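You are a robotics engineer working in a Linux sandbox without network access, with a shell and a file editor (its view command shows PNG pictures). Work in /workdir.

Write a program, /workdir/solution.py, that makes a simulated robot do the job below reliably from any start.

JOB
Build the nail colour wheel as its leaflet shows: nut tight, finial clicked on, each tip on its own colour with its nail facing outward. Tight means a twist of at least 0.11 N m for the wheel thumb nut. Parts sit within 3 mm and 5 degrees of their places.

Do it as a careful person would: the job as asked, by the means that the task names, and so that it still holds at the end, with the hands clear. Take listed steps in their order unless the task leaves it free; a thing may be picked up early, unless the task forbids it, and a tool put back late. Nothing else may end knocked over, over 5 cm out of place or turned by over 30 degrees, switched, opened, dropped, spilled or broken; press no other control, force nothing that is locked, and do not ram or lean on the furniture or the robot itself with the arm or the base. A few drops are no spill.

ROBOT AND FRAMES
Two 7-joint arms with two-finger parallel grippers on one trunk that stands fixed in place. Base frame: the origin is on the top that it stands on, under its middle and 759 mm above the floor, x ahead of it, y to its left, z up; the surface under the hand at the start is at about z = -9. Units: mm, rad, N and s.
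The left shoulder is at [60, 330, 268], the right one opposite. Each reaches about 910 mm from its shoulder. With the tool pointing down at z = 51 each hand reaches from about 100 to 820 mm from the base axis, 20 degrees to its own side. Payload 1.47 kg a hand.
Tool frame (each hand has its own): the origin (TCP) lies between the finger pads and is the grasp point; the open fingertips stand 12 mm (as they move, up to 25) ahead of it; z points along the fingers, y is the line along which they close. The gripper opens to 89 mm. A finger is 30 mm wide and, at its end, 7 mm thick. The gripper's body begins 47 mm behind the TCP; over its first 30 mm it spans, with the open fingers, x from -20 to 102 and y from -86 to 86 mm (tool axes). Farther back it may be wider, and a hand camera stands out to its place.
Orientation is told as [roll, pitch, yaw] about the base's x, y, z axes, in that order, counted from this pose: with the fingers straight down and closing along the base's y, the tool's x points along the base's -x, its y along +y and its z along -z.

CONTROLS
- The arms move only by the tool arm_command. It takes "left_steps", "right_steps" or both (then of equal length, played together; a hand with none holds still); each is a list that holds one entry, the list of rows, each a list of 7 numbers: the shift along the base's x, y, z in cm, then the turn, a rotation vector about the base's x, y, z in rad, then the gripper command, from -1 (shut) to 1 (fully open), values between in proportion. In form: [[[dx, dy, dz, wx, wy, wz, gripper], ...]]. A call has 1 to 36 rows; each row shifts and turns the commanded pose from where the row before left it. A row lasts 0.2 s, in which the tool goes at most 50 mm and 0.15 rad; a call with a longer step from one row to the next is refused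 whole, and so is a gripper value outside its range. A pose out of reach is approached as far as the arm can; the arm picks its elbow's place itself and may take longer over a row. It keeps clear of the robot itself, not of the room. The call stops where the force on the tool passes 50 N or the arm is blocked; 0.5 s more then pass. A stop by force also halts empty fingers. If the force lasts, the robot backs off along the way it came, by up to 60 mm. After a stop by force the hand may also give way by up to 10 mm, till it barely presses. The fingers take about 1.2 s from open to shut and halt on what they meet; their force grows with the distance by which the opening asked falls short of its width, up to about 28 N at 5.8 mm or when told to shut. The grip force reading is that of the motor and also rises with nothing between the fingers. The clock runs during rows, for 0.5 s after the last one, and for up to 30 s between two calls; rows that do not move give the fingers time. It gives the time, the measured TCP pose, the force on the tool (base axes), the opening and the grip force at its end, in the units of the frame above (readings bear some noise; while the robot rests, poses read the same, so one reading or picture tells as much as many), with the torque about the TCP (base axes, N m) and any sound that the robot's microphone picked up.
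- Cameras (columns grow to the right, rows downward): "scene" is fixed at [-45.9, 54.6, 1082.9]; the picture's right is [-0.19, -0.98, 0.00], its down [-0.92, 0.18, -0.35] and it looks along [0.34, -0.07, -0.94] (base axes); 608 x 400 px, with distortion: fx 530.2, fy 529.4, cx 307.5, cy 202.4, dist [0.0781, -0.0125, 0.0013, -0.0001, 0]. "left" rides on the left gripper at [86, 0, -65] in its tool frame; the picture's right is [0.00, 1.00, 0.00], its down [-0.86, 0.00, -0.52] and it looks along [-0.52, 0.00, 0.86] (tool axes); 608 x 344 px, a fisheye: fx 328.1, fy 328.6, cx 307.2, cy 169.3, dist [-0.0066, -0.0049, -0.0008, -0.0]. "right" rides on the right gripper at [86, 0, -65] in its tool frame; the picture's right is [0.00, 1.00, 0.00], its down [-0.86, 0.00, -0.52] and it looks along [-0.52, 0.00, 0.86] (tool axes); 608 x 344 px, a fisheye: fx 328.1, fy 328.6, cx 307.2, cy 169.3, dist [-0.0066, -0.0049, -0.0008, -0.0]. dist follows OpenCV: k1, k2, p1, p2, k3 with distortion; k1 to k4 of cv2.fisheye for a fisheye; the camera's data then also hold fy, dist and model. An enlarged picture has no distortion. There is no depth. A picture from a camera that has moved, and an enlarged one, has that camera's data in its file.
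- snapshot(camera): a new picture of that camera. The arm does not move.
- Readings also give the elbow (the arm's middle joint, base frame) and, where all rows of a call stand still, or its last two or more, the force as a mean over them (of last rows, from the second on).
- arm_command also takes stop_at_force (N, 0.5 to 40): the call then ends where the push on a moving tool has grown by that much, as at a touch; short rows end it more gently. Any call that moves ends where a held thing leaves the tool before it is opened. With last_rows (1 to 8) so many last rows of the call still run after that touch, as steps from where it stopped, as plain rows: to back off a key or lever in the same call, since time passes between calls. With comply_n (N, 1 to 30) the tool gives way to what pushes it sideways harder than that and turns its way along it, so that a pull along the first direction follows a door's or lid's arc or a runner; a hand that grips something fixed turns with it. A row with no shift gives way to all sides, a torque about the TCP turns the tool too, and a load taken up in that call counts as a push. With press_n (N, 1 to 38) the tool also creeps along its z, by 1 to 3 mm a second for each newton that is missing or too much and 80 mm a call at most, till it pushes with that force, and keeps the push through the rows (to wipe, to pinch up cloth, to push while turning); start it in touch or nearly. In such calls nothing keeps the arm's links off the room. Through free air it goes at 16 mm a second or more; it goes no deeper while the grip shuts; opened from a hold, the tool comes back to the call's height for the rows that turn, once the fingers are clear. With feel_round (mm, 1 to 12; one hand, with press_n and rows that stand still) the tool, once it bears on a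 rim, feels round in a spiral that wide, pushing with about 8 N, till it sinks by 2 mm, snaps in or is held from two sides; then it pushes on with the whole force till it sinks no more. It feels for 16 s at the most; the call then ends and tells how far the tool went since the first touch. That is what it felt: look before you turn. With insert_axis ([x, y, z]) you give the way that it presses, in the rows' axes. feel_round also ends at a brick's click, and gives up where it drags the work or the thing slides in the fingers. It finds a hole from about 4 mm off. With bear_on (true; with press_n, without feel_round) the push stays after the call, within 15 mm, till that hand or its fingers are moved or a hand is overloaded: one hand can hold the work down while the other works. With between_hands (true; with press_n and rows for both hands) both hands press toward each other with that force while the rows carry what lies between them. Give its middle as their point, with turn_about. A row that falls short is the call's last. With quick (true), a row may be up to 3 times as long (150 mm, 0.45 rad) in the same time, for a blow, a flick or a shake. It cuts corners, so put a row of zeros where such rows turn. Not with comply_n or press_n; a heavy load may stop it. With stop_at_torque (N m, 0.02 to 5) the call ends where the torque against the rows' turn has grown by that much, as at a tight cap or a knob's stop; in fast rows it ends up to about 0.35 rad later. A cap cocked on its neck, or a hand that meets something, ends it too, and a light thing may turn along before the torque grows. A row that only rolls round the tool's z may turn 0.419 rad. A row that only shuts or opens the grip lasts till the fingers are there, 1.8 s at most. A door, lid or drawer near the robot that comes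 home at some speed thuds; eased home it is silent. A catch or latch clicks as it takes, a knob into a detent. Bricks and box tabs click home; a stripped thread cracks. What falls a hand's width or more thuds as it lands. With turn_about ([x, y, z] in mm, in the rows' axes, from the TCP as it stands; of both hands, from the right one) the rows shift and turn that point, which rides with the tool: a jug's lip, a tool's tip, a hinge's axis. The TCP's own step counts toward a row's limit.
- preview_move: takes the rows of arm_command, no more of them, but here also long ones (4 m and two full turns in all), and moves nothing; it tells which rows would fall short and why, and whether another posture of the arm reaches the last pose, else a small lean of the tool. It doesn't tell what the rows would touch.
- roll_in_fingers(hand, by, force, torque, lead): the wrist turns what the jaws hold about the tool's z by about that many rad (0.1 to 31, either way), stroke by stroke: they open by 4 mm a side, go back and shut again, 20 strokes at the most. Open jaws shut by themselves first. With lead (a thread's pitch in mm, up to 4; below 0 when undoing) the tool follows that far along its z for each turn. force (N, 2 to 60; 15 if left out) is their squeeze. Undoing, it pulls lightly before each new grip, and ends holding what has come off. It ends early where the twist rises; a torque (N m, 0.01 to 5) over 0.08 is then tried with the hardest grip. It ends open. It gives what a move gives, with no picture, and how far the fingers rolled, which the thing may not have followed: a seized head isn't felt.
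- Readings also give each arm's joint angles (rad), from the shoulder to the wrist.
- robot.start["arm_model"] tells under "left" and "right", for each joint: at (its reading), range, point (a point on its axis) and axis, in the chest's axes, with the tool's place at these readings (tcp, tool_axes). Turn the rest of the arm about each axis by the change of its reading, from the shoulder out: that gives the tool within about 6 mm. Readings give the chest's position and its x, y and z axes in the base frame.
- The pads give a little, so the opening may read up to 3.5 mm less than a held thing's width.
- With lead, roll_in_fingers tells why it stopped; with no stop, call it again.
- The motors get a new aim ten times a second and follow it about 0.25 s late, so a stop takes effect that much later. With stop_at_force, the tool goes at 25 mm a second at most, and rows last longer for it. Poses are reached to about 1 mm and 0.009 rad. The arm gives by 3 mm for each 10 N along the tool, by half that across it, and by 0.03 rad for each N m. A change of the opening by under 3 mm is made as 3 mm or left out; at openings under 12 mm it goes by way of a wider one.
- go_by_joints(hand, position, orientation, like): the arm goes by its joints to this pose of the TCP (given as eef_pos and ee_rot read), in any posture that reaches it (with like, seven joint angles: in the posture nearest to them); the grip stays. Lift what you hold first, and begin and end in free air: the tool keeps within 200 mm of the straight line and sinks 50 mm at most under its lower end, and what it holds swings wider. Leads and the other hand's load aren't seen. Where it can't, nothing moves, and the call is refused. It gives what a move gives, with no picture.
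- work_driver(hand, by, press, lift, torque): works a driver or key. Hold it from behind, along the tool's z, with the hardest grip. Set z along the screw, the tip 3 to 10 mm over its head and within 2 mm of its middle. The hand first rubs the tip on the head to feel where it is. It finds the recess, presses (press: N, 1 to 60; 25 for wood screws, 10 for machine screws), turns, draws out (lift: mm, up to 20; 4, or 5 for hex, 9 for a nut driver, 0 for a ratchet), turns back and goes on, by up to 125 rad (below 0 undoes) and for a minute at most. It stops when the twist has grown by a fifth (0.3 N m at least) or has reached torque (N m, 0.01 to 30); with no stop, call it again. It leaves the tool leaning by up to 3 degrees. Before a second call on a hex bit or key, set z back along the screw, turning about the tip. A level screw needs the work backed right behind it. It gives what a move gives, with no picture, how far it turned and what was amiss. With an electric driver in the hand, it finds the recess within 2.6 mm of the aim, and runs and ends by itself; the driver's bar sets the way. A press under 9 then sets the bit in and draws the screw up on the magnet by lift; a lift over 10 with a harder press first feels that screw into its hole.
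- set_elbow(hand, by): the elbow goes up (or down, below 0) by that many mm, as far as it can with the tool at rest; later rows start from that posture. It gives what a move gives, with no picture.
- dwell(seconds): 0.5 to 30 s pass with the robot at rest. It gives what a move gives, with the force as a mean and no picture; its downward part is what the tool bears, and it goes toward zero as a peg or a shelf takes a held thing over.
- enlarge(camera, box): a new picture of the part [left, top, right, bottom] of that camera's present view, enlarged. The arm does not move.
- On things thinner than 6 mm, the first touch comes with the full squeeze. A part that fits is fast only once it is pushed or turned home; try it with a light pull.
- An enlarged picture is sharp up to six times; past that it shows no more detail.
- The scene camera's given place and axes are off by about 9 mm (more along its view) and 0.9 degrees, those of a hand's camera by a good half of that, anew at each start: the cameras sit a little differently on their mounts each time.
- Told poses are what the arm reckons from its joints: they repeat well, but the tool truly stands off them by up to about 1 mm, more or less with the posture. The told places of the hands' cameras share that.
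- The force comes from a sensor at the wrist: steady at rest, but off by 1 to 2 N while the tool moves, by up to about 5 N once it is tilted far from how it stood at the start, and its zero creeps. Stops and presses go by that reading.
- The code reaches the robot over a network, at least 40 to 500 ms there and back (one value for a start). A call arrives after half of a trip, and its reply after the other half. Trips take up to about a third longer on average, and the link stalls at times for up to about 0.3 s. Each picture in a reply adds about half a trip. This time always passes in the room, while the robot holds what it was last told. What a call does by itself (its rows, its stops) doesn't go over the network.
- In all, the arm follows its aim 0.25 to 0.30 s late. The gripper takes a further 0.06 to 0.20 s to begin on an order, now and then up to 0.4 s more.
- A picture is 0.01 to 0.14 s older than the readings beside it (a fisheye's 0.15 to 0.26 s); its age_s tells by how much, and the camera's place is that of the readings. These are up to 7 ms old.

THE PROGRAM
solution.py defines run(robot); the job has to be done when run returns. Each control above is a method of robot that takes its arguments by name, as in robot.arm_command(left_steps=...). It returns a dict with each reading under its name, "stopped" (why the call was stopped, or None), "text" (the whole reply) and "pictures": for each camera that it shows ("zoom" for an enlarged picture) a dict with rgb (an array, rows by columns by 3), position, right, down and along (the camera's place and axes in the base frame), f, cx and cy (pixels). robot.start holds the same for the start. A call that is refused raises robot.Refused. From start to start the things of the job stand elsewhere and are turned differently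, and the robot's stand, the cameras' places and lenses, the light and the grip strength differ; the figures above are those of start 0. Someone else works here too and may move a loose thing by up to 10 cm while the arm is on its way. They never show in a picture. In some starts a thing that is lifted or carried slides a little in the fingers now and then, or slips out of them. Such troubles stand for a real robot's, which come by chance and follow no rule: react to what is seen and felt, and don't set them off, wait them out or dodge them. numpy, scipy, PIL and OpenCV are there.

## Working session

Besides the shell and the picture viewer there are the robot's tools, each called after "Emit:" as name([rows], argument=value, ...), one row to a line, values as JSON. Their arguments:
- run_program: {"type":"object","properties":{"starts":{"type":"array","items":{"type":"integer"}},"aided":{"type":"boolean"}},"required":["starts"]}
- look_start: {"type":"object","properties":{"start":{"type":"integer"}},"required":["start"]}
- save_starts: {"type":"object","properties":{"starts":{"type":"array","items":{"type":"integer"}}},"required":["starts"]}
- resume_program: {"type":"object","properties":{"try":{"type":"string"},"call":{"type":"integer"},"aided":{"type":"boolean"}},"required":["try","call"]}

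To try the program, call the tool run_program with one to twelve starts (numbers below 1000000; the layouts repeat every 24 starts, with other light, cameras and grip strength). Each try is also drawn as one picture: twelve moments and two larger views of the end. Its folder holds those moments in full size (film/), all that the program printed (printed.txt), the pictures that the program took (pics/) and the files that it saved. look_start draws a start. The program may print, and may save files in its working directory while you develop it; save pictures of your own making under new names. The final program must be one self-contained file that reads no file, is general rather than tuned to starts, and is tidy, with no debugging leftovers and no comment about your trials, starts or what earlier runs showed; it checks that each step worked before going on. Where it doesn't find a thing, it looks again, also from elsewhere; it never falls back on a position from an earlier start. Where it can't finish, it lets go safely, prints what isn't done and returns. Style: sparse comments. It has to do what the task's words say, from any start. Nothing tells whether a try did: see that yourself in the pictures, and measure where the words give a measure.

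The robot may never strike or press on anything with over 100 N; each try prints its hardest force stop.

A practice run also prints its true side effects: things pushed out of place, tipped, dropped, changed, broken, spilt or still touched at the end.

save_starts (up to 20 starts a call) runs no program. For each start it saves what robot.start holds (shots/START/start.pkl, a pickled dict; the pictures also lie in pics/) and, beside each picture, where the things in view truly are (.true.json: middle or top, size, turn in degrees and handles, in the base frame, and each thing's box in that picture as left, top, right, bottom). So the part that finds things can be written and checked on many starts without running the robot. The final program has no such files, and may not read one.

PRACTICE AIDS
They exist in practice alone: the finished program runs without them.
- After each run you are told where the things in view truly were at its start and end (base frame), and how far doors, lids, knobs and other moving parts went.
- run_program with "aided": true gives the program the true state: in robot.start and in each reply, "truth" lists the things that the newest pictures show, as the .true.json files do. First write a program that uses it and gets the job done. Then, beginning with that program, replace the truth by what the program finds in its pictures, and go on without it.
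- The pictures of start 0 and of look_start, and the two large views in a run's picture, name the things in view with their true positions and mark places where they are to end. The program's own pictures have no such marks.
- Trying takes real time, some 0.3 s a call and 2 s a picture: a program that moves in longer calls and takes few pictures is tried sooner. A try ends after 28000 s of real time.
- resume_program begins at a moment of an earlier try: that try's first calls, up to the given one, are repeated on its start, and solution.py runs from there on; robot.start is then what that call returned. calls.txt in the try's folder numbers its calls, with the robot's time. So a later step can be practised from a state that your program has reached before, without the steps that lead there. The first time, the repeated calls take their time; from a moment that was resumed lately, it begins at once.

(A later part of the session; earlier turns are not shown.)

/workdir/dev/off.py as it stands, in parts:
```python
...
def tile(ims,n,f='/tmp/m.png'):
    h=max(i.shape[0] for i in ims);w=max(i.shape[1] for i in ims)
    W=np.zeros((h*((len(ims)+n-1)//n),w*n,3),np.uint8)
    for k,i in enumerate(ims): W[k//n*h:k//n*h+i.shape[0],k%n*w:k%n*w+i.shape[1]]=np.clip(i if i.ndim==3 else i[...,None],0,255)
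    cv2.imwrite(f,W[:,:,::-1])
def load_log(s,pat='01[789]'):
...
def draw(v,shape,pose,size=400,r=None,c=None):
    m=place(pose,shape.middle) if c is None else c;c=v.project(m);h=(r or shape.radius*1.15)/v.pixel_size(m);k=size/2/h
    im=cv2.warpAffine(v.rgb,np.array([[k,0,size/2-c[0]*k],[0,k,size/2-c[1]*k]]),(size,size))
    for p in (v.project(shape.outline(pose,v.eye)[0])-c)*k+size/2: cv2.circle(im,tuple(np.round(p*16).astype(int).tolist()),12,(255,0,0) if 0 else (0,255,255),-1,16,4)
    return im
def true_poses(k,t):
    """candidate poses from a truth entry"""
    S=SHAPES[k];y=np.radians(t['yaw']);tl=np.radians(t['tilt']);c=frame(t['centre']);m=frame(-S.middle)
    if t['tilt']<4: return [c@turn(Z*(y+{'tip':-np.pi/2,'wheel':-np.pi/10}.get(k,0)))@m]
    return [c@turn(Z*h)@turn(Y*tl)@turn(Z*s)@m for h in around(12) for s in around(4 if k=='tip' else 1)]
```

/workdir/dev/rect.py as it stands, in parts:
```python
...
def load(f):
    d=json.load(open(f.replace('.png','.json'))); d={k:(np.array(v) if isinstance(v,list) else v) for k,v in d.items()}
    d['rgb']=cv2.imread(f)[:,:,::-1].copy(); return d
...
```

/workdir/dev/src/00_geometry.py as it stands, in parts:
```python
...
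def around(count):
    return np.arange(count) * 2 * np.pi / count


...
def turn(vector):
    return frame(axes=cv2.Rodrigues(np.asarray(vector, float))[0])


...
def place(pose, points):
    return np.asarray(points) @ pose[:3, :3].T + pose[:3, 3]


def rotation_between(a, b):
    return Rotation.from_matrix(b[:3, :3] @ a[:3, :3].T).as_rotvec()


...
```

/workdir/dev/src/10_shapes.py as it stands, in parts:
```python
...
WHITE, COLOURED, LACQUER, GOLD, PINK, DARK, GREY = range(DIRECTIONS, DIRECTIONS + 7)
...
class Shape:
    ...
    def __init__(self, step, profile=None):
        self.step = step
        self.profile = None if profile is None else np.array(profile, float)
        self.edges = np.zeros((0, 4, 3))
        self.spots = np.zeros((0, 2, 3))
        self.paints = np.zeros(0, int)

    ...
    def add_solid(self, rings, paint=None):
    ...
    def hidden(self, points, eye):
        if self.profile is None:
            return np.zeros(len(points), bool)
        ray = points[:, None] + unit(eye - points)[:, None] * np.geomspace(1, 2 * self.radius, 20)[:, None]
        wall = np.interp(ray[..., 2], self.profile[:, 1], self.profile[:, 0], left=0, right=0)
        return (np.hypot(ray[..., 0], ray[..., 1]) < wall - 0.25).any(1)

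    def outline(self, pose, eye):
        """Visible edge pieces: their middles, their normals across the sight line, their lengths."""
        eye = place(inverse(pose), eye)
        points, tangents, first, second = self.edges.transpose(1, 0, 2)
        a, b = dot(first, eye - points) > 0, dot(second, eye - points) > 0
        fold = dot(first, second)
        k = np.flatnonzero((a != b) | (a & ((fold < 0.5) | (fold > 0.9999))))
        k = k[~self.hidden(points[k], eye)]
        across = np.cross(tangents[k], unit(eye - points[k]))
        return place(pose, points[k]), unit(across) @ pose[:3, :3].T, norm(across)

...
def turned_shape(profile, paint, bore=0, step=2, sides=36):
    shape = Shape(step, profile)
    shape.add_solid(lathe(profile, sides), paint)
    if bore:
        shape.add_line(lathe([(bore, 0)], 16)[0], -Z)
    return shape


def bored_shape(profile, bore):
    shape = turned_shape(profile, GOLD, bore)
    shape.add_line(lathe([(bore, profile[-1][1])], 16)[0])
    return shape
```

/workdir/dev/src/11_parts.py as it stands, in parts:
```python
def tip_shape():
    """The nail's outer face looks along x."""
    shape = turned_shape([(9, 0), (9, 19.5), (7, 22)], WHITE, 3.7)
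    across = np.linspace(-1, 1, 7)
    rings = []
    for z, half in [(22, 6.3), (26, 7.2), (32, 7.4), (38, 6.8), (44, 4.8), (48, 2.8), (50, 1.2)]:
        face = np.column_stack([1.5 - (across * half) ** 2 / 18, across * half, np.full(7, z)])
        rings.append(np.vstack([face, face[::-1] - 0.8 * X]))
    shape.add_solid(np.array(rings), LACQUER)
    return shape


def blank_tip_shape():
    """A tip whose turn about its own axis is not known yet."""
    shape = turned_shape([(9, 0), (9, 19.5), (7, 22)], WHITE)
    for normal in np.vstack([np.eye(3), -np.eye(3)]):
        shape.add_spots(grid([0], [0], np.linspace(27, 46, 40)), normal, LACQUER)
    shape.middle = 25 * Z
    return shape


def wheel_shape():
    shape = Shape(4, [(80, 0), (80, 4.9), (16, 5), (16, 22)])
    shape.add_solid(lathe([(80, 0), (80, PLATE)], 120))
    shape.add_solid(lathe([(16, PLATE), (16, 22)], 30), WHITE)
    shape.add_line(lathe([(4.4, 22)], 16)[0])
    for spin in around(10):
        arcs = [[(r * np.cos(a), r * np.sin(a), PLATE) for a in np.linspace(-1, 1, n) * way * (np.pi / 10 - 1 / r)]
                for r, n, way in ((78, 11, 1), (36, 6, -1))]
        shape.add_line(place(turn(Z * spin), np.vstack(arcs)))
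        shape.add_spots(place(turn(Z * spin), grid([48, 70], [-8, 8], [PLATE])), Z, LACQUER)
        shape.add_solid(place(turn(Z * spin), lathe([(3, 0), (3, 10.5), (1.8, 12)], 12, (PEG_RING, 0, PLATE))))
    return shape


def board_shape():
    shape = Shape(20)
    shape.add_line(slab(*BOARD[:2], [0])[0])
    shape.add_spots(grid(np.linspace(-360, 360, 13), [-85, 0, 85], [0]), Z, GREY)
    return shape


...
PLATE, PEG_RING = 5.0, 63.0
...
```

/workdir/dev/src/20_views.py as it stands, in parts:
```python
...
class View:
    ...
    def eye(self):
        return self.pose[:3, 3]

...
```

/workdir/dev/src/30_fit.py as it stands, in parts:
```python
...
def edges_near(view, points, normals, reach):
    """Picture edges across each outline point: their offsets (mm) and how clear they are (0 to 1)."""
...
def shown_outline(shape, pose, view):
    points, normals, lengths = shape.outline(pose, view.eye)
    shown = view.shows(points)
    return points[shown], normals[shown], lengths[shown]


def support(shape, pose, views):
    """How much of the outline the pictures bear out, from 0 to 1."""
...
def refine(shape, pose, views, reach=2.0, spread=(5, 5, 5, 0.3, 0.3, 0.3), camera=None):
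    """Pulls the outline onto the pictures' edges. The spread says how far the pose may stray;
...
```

View /tmp/m.png

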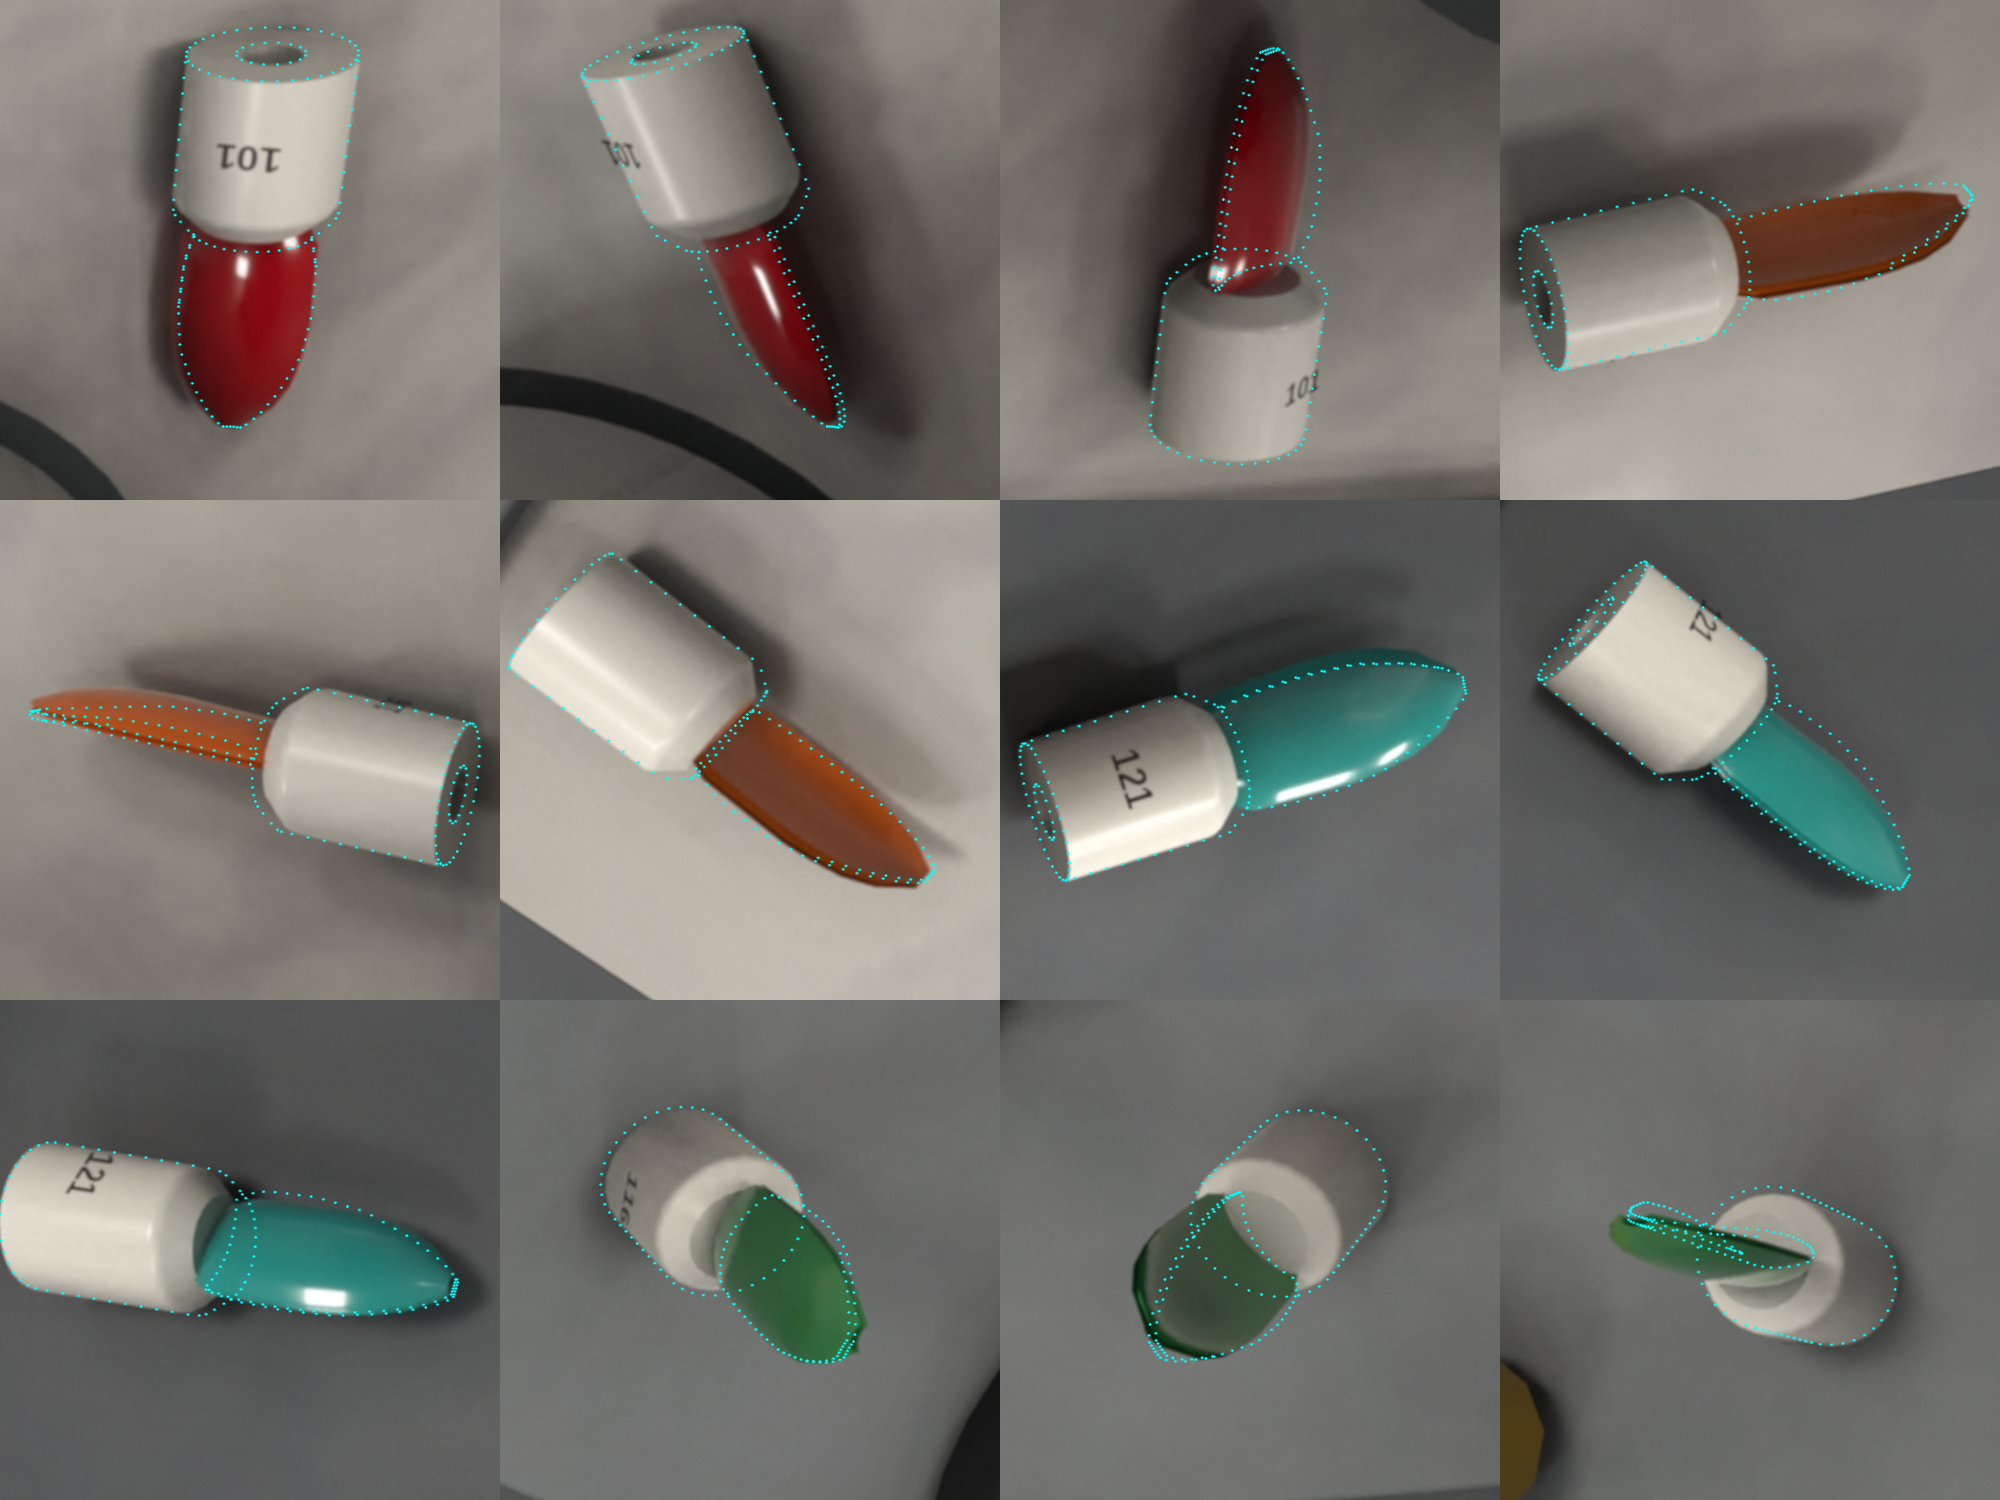

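```bash
cd /workdir; python3 - <<'E'
import re
p='dev/src/10_shapes.py';s=open(p).read()
s=s.replace("""        self.edges = np.zeros((0, 4, 3))
""","""        self.blade = None
        self.edges = np.zeros((0, 4, 3))
""")
s=s.replace("""        return (np.hypot(ray[..., 0], ray[..., 1]) < wall - 0.25).any(1)
""","""        hidden = (np.hypot(ray[..., 0], ray[..., 1]) < wall - 0.25).any(1)
        if self.blade is not None:
            heights, halves, rims, _ = self.blade.T
            hit = points + (eye - points) * (rims.mean() - points[:, :1]) / (eye[0] - points[:, :1] + 1e-9)
            hidden |= (points[:, 2] < heights[0]) & (abs(hit[:, 1]) < np.interp(hit[:, 2], heights, halves, 0, 0))
        return hidden
""")
s=s.replace("(fold < 0.5)","(fold < 0.75)")
open(p,'w').write(s)
p='dev/src/11_parts.py';s=open(p).read()
a=s.index('def tip_shape');b=s.index('def blank_tip')
s='''TIP_BASE = [(9, 0), (9, 18), (5.5, 21)]
# Rows of (height, half width, x of the rims, x of the spine).
NAIL = [(21.1, 6.3, -1, 2), (26, 7.2, -1, 2), (31, 7.4, -1, 2.5), (36, 7.2, -1, 3), (41, 6.2, -.5, 3), (45.5, 4.5, 0, 2.5), (49.6, 1.5, 1, 2)]


def tip_shape():
    """The nail's outer face looks along x."""
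    shape = turned_shape(TIP_BASE, WHITE, 3.2)
    shape.blade = np.array(NAIL)
    across = np.linspace(-1, 1, 7)
    faces = np.array([np.column_stack([spine + (rim - spine) * across ** 2, across * half, np.full(7, z)])
                      for z, half, rim, spine in NAIL])
    shape.add_solid(np.concatenate([faces, faces[:, ::-1] - THICK * X], 1), LACQUER)
    return shape


THICK = 0.9
'''+s[b:].replace("[(9, 0), (9, 19.5), (7, 22)]","TIP_BASE")
open(p,'w').write(s)
E
cat > dev/shapefit.py <<'E'
exec(open('/workdir/dev/off.py').read())
from scipy.optimize import minimize
out=pickle.load(open('/tmp/poses.pkl','rb'));D={}
for s in [k for k in out if isinstance(k,int)]:
    L,C,P,T=load_log(s)
    for c,e in zip(C,out[s]):c.error=e
    for i,(k,t,V) in enumerate(L[1:],1): D.setdefault(k,[]).append([t,V,out[s,i]])
def score(S,items,slack):
    f=tot=0
    for t,V,p in items:
        for v in V:
            pts,n,l=shown_outline(S,p,v);o,c=edges_near(v,pts,n,2.5*slack)
            f+=l@(c*np.exp(-.5*(o/slack)**2)).max(1);tot+=l.sum()
    return f/tot
def descend(make,x,items,slack,step):
    x=np.array(x,float);best=score(make(x),items,slack)
    for k in range(len(x)):
        for sg in(1,-1):
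            ok=False
            while True:
                y=x.copy();y[k]+=sg*step;q=score(make(y),items,slack)
                if q<=best:break
                x,best,ok=y,q,True
            if ok:break
    return x,best
E
cat > /tmp/t.py <<'E'
exec(open('/workdir/dev/shapefit.py').read())
def make(x):
    global TIP_BASE,NAIL,THICK
    TIP_BASE=[(x[0],0),(x[0],x[1]),(x[2],x[3])];THICK=x[4]
    zs=[x[3]+.1,26,31,36,41,45.5,x[5]];NAIL=np.column_stack([zs,np.reshape(x[6:],(-1,3))]);return tip_shape()
x=np.r_[9,18,5.5,21,.9,49.6,np.array(NAIL)[:,1:].ravel()]
I=[i for i in D['tip'] if i[0]['tilt']<4]
for i in I: i[2]=refine(turned_shape(TIP_BASE,WHITE),true_poses('tip',i[0])[0],i[1],1,(2,2,2,1e-4,1e-4,1e-4))
for it,(slack,step) in enumerate([(1,.5),(.7,.4),(.5,.25),(.4,.2),(.3,.15),(.25,.1),(.25,.1),(.2,.05)]):
    x,b=descend(make,x,I,slack,step);S=make(x);print(round(b,3),x[:6],flush=True)
    if it==3:
        for i in D['tip']:
            if i[0]['tilt']>4: i[2]=max((refine(S,i[2]@turn(Z*a),i[1]) for a in around(12)),key=lambda p:support(S,p,i[1]))
        I=D['tip']
    for i in I: i[2]=refine(S,i[2],i[1],.7,(2,2,2,1e-4,1e-4,1e-4) if i[0]['tilt']<4 else (2,2,2,.1,.1,.1))
print(NAIL)
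for t,V,p in I:
    q=refine(S,p,V,1.5);print(round(support(S,q,V),2),np.degrees(rotation_between(p,q)).round(1),end='; ')
tile([draw(v,S,I[k][2],400) for k in(10,11,14,18,19) for v in I[k][1]],5)
E
time python3 /tmp/t.py
```

```text
0.7 [ 9.  18.   5.5 21.  -0.1 46.6]
0.678 [ 9.  18.   5.5 21.  -0.1 46.6]
0.662 [ 9.   18.    5.5  20.5   0.15 46.35]
0.632 [ 9.   18.    5.5  20.5   0.15 46.35]
0.571 [ 9.   18.    6.1  20.5   0.15 46.5 ]
0.531 [ 9.   18.    6.1  20.5   0.15 46.5 ]
0.531 [ 9.   18.    6.1  20.5   0.15 46.5 ]
0.477 [ 9.  18.   6.1 20.5  0.1 46.5]
[[20.6   6.7   0.15  2.35]
 [26.    7.9   0.05  3.05]
 [31.    7.9   0.15  3.7 ]
 [36.    7.85  0.1   3.6 ]
 [41.    7.2  -0.1   3.25]
 [45.5   5.35 -0.2   2.1 ]
 [46.5   1.6   0.8   0.75]]
0.63 [-0.3  0.1 -0.8]; 0.59 [-0. -0. -0.]; 0.59 [0.1 0.  0.4]; 0.66 [-0.1 -0.  -1.3]; 0.67 [-0.2 -0.  -1.3]; 0.63 [-0.1  0.1 -1.2]; 0.62 [0.2 0.1 0.4]; 0.59 [ 0.1  0.1 -4.1]; 0.65 [ 0.   0.2 -0.7]; 0.6 [0.3 0.2 0.7]; 0.42 [ 0.4  0.4 -0.4]; 0.47 [-0.1 -0.1 -0. ]; 0.56 [ 0.5 -0.8  1.8]; 0.48 [ 1.4 -0.8 -1.7]; 0.56 [-0.  0. -0.]; 0.56 [-0.7  0.3 -1.6]; 0.51 [-0.2 -0.   0.2]; 0.56 [0.1 0.4 0.3]; 0.54 [-0.  0.  0.]; 0.51 [-0.3  0.4 -1.1]; 
real	0m36.138s
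user	0m35.902s
sys	0m0.428s
```

View /tmp/m.png

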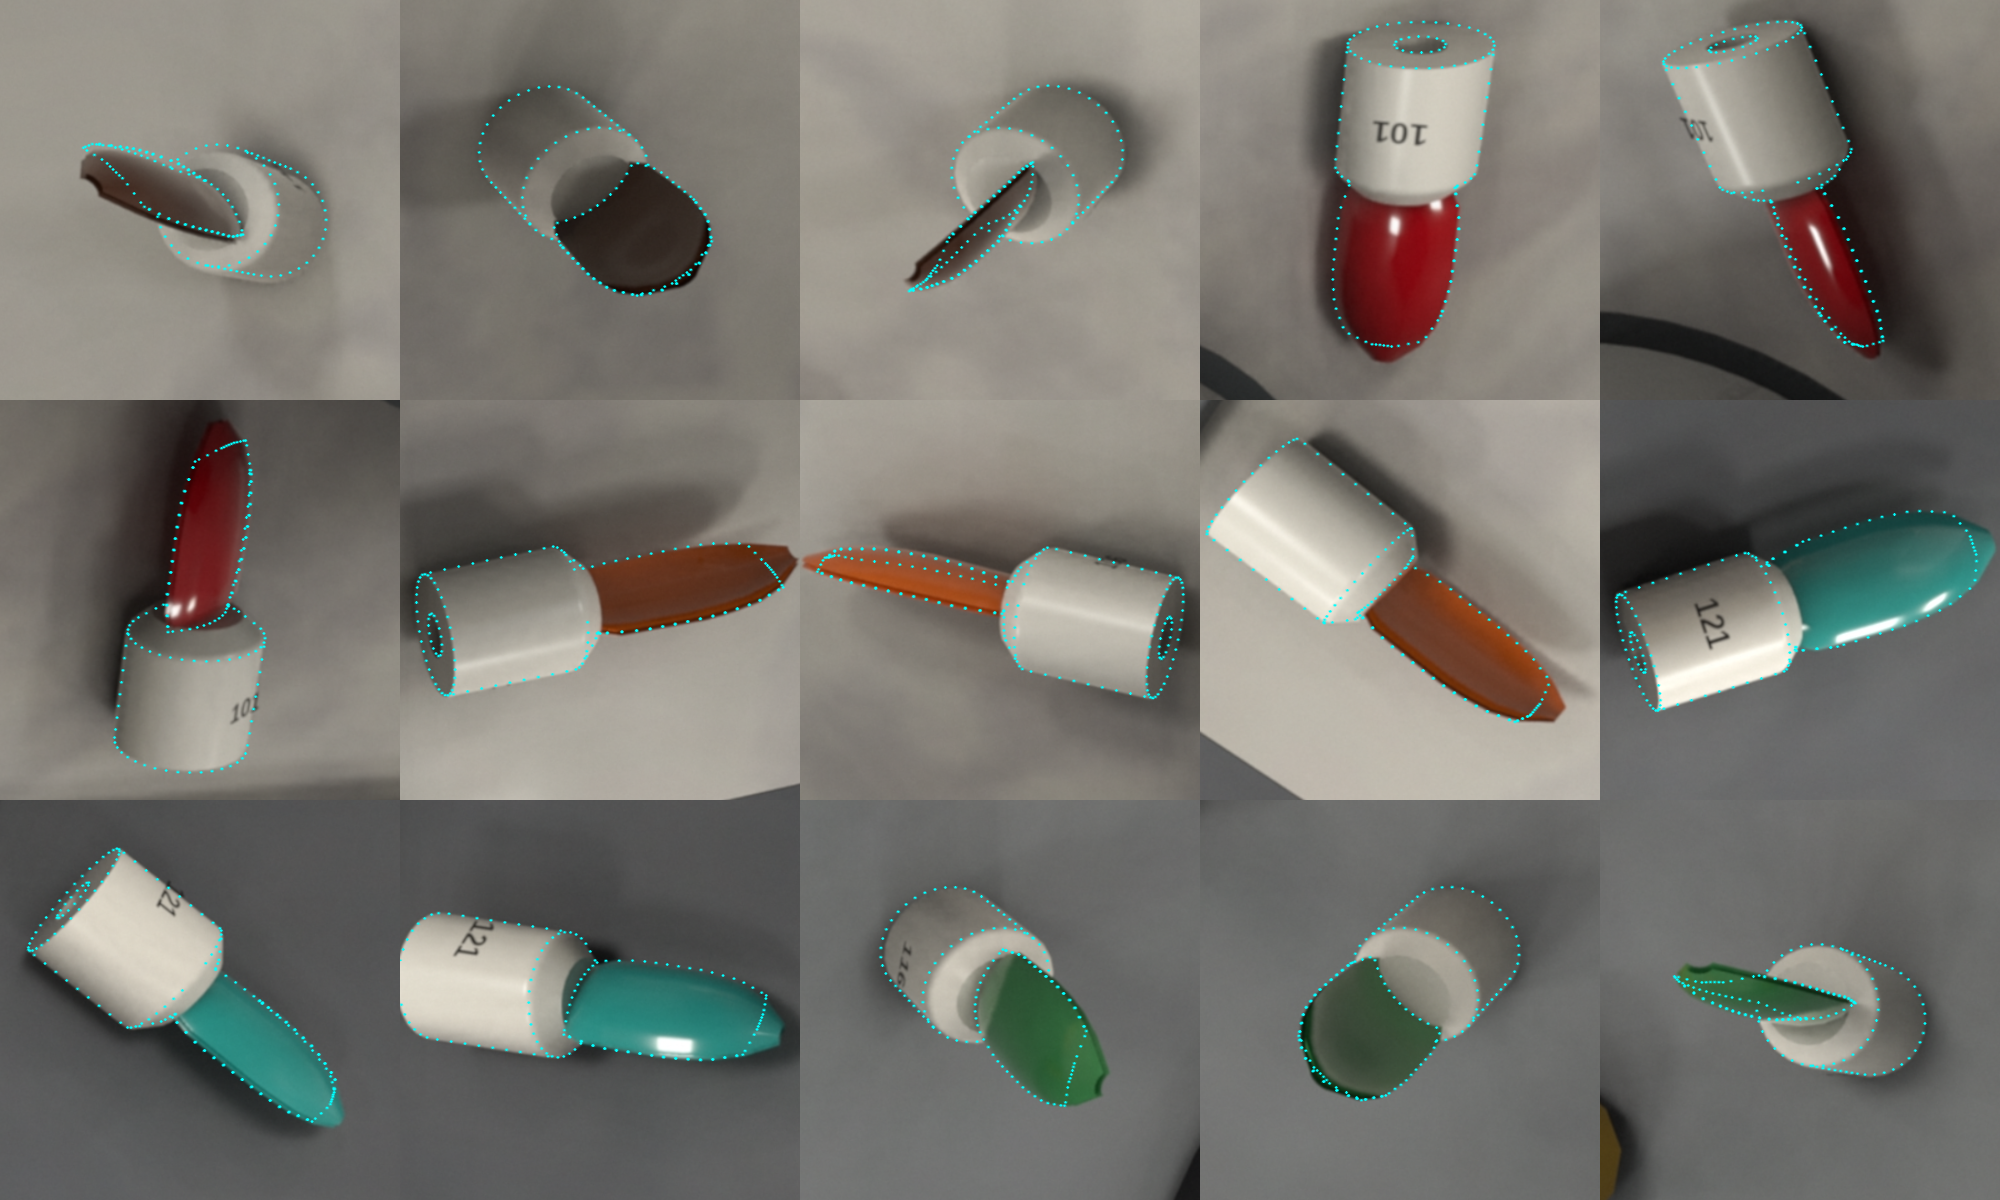

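```bash
cd /workdir; python3 - <<'E'
p='dev/src/10_shapes.py';s=open(p).read()
a=s.index("            heights, halves, rims, _");b=s.index("        return hidden\n")
s=s[:a]+"""            half, rim, spine = (np.interp(ray[..., 2], self.blade[:, 0], column) for column in self.blade.T[1:])
            depth = ray[..., 0] + 0.45 - spine - (rim - spine) * np.minimum((ray[..., 1] / half) ** 2, 1)
            k, j = np.nonzero(depth[:, :-1] * depth[:, 1:] < 0)
            hit = ray[k, j] + (ray[k, j + 1] - ray[k, j]) * (depth[k, j] / (depth[k, j] - depth[k, j + 1]))[:, None]
            hidden[k[abs(hit[:, 1]) < np.interp(hit[:, 2], *self.blade.T[:2], 0, 0) - 0.3]] = True
"""+s[b:]
s=s.replace("(fold < 0.75)","(fold < self.crease)").replace("        self.blade = None\n","        self.blade = None\n        self.crease = 0.5\n")
open(p,'w').write(s)
p='dev/src/11_parts.py';s=open(p).read()
s=s.replace("    shape.blade = np.array(NAIL)\n","    shape.blade, shape.crease = np.array(NAIL), -1\n")
open(p,'w').write(s)
p='/tmp/t.py';s=open(p).read()
s=s.replace("THICK=x[4]","THICK=.9").replace("45.5,x[5]]","45.5,49.5]")
s=s.replace("x=np.r_[9,18,5.5,21,.9,49.6,np.array(NAIL)[:,1:].ravel()]","x=np.r_[9,18,6,20.5,.9,49.6,6.7,.5,2.4,7.6,.7,3.1,7.9,.8,3.7,7.8,.8,3.6,7,.5,3.2,5.2,0,2.1,1.8,-.6,.4]").replace("(1,.5),(.7,.4),","(.5,.25),(.5,.2),")
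s=s.replace("for k in(10,11,14,18,19)","for k in(10,14,19)")
s+="\nprint(np.round(NAIL,2).tolist(),TIP_BASE)"
open(p,'w').write(s)
E
cat > /tmp/t2.py <<'E'
exec(open('/workdir/dev/shapefit.py').read())
src=open('/workdir/dev/src/11_parts.py').read();src=src[src.index('def wheel_shape'):src.index('def board_shape')]
for a,b in [('def wheel_shape()','def wheel_shape(x)'),('(16, PLATE), (16, 22)','(x[0],PLATE),(x[0],x[1])'),('(4.4, 22)','(x[2],x[1])'),('1 / r','x[3]/r'),('(78, 11','(x[4],11'),('(36, 6','(x[5],6'),('(3, 0), (3, 10.5), (1.8, 12)','(x[6],0),(x[6],x[7]),(x[8],x[9])'),('(PEG_RING,','(x[10],')]:
    assert a in src,a;src=src.replace(a,b)
exec(src)
M={'wheel':(wheel_shape,[16,22,4.4,1,78,36,3,10.5,1.8,12,63]),
'finial':(lambda x:turned_shape([(x[0],0),(x[0],x[1]),(x[2],x[3]),(x[4],x[5]),(x[6],x[7]),(x[8],32)],PINK,x[9]),[9,13,13,19,12.5,23,9,30,6,3.2]),
'nut':(lambda x:bored_shape([(7.5,0),(7.5,x[0]-.1),(x[1],x[0]),(x[1],15)],x[2]),[4,12.75,3.2]),
'collar':(lambda x:bored_shape([(x[0],0),(x[0],x[1])],x[2]),[12,30,4.3]),
'foot':(lambda x:turned_shape([(x[0],0),(x[0],x[1]),(x[2],x[3]),(4,16),(4,67),(3,67.1),(3,x[4]),(x[5],94)],DARK,step=4,sides=60),[60,11,56,15,93,2.3])}
for k,(make,x) in M.items():
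    I=D[k]
    for slack,step in [(.6,.5),(.5,.25),(.4,.2),(.3,.15),(.25,.1),(.25,.1)]:
        x,b=descend(make,x,I,slack,step);S=make(x)
        for i in I: i[2]=refine(S,i[2],i[1],.7)
    print(k,round(b,2),x,[(round(support(S,p,V),2),place(p,S.middle)-t['centre']) for t,V,p in I],flush=True)
E
python3 /tmp/t2.py > /tmp/o2 & python3 /tmp/t.py; wait; cat /tmp/o2
```

```text
0.69 [ 9.   17.75  6.   21.25  0.9  49.6 ]
0.693 [ 9.   17.75  6.   21.05  0.9  49.6 ]
0.693 [ 9.   17.75  6.   21.05  0.9  49.6 ]
0.666 [ 9.   17.75  6.   21.05  0.9  49.6 ]
0.63 [ 9.   17.75  6.15 21.05  0.9  49.6 ]
0.599 [ 9.   17.75  6.25 21.05  0.9  49.6 ]
0.6 [ 9.   17.75  6.25 21.05  0.9  49.6 ]
0.553 [ 9.   17.7   6.25 21.05  0.9  49.6 ]
[[21.15  6.6   0.5   2.75]
 [26.    7.7   0.8   2.95]
 [31.    7.75  0.8   3.55]
 [36.    7.75  0.8   3.5 ]
 [41.    7.    0.65  3.15]
 [45.5   5.2   0.15  1.6 ]
 [49.5   1.75 -0.5  -0.05]]
0.64 [-0.1  0.   0. ]; 0.69 [0.  0.1 0. ]; 0.64 [-0.1  0.   0.3]; 0.67 [0.2 0.1 0.1]; 0.65 [-0.2  0.1 -0.1]; 0.67 [ 0.1 -0.1  0.3]; 0.62 [-0.1  0.2 -0. ]; 0.64 [ 0.1 -0.  -0.1]; 0.7 [-0.1  0.  -0.6]; 0.65 [ 0.1  0.2 -0.1]; 0.44 [ 0.2  0.1 -0.9]; 0.52 [-0.1 -0.1 -0. ]; 0.54 [ 0.1 -0.4  2.6]; 0.52 [-0.2  0.1 -0.5]; 0.69 [-0.  0.  0.]; 0.59 [ 0.1  0.1 -0.3]; 0.5 [-0.1  0.2  0.1]; 0.54 [0.  0.  0.4]; 0.62 [-0.  0.  0.]; 0.5 [-0.  -0.2 -1.1]; [[21.15, 6.6, 0.5, 2.75], [26.0, 7.7, 0.8, 2.95], [31.0, 7.75, 0.8, 3.55], [36.0, 7.75, 0.8, 3.5], [41.0, 7.0, 0.65, 3.15], [45.5, 5.2, 0.15, 1.6], [49.5, 1.75, -0.5, -0.05]] [(np.float64(9.0), 0), (np.float64(9.0), np.float64(17.7)), (np.float64(6.25), np.float64(21.05))]
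wheel 0.62 [16.1  21.75  4.3   1.5  77.8  36.05  3.15  9.4   0.4  12.   64.  ] [(np.float64(0.76), array([ 0.18,  0.71, -0.32])), (np.float64(0.73), array([-0.21, -0.23,  0.92]))]
finial 0.61 [ 9.   11.5  12.5  19.65 12.   22.4   8.8  30.2   6.45  3.4 ] [(np.float64(0.64), array([ 0.01,  0.07, -0.03])), (np.float64(0.61), array([-0.2 ,  0.34,  0.75]))]
nut 0.6 [ 4.85 12.75  3.4 ] [(np.float64(0.68), array([-0.45, -0.02,  0.17])), (np.float64(0.57), array([-0.53, -0.39,  1.09]))]
collar 0.69 [12.   30.    4.35] [(np.float64(0.74), array([-0.15,  0.11, -0.35])), (np.float64(0.61), array([0.69, 0.12, 0.93]))]
foot 0.51 [59.9  11.2  56.25 15.   92.85  2.1 ] [(np.float64(0.57), array([-0.19,  0.07, -0.62])), (np.float64(0.6), array([0.4 , 0.64, 0.16]))]
```

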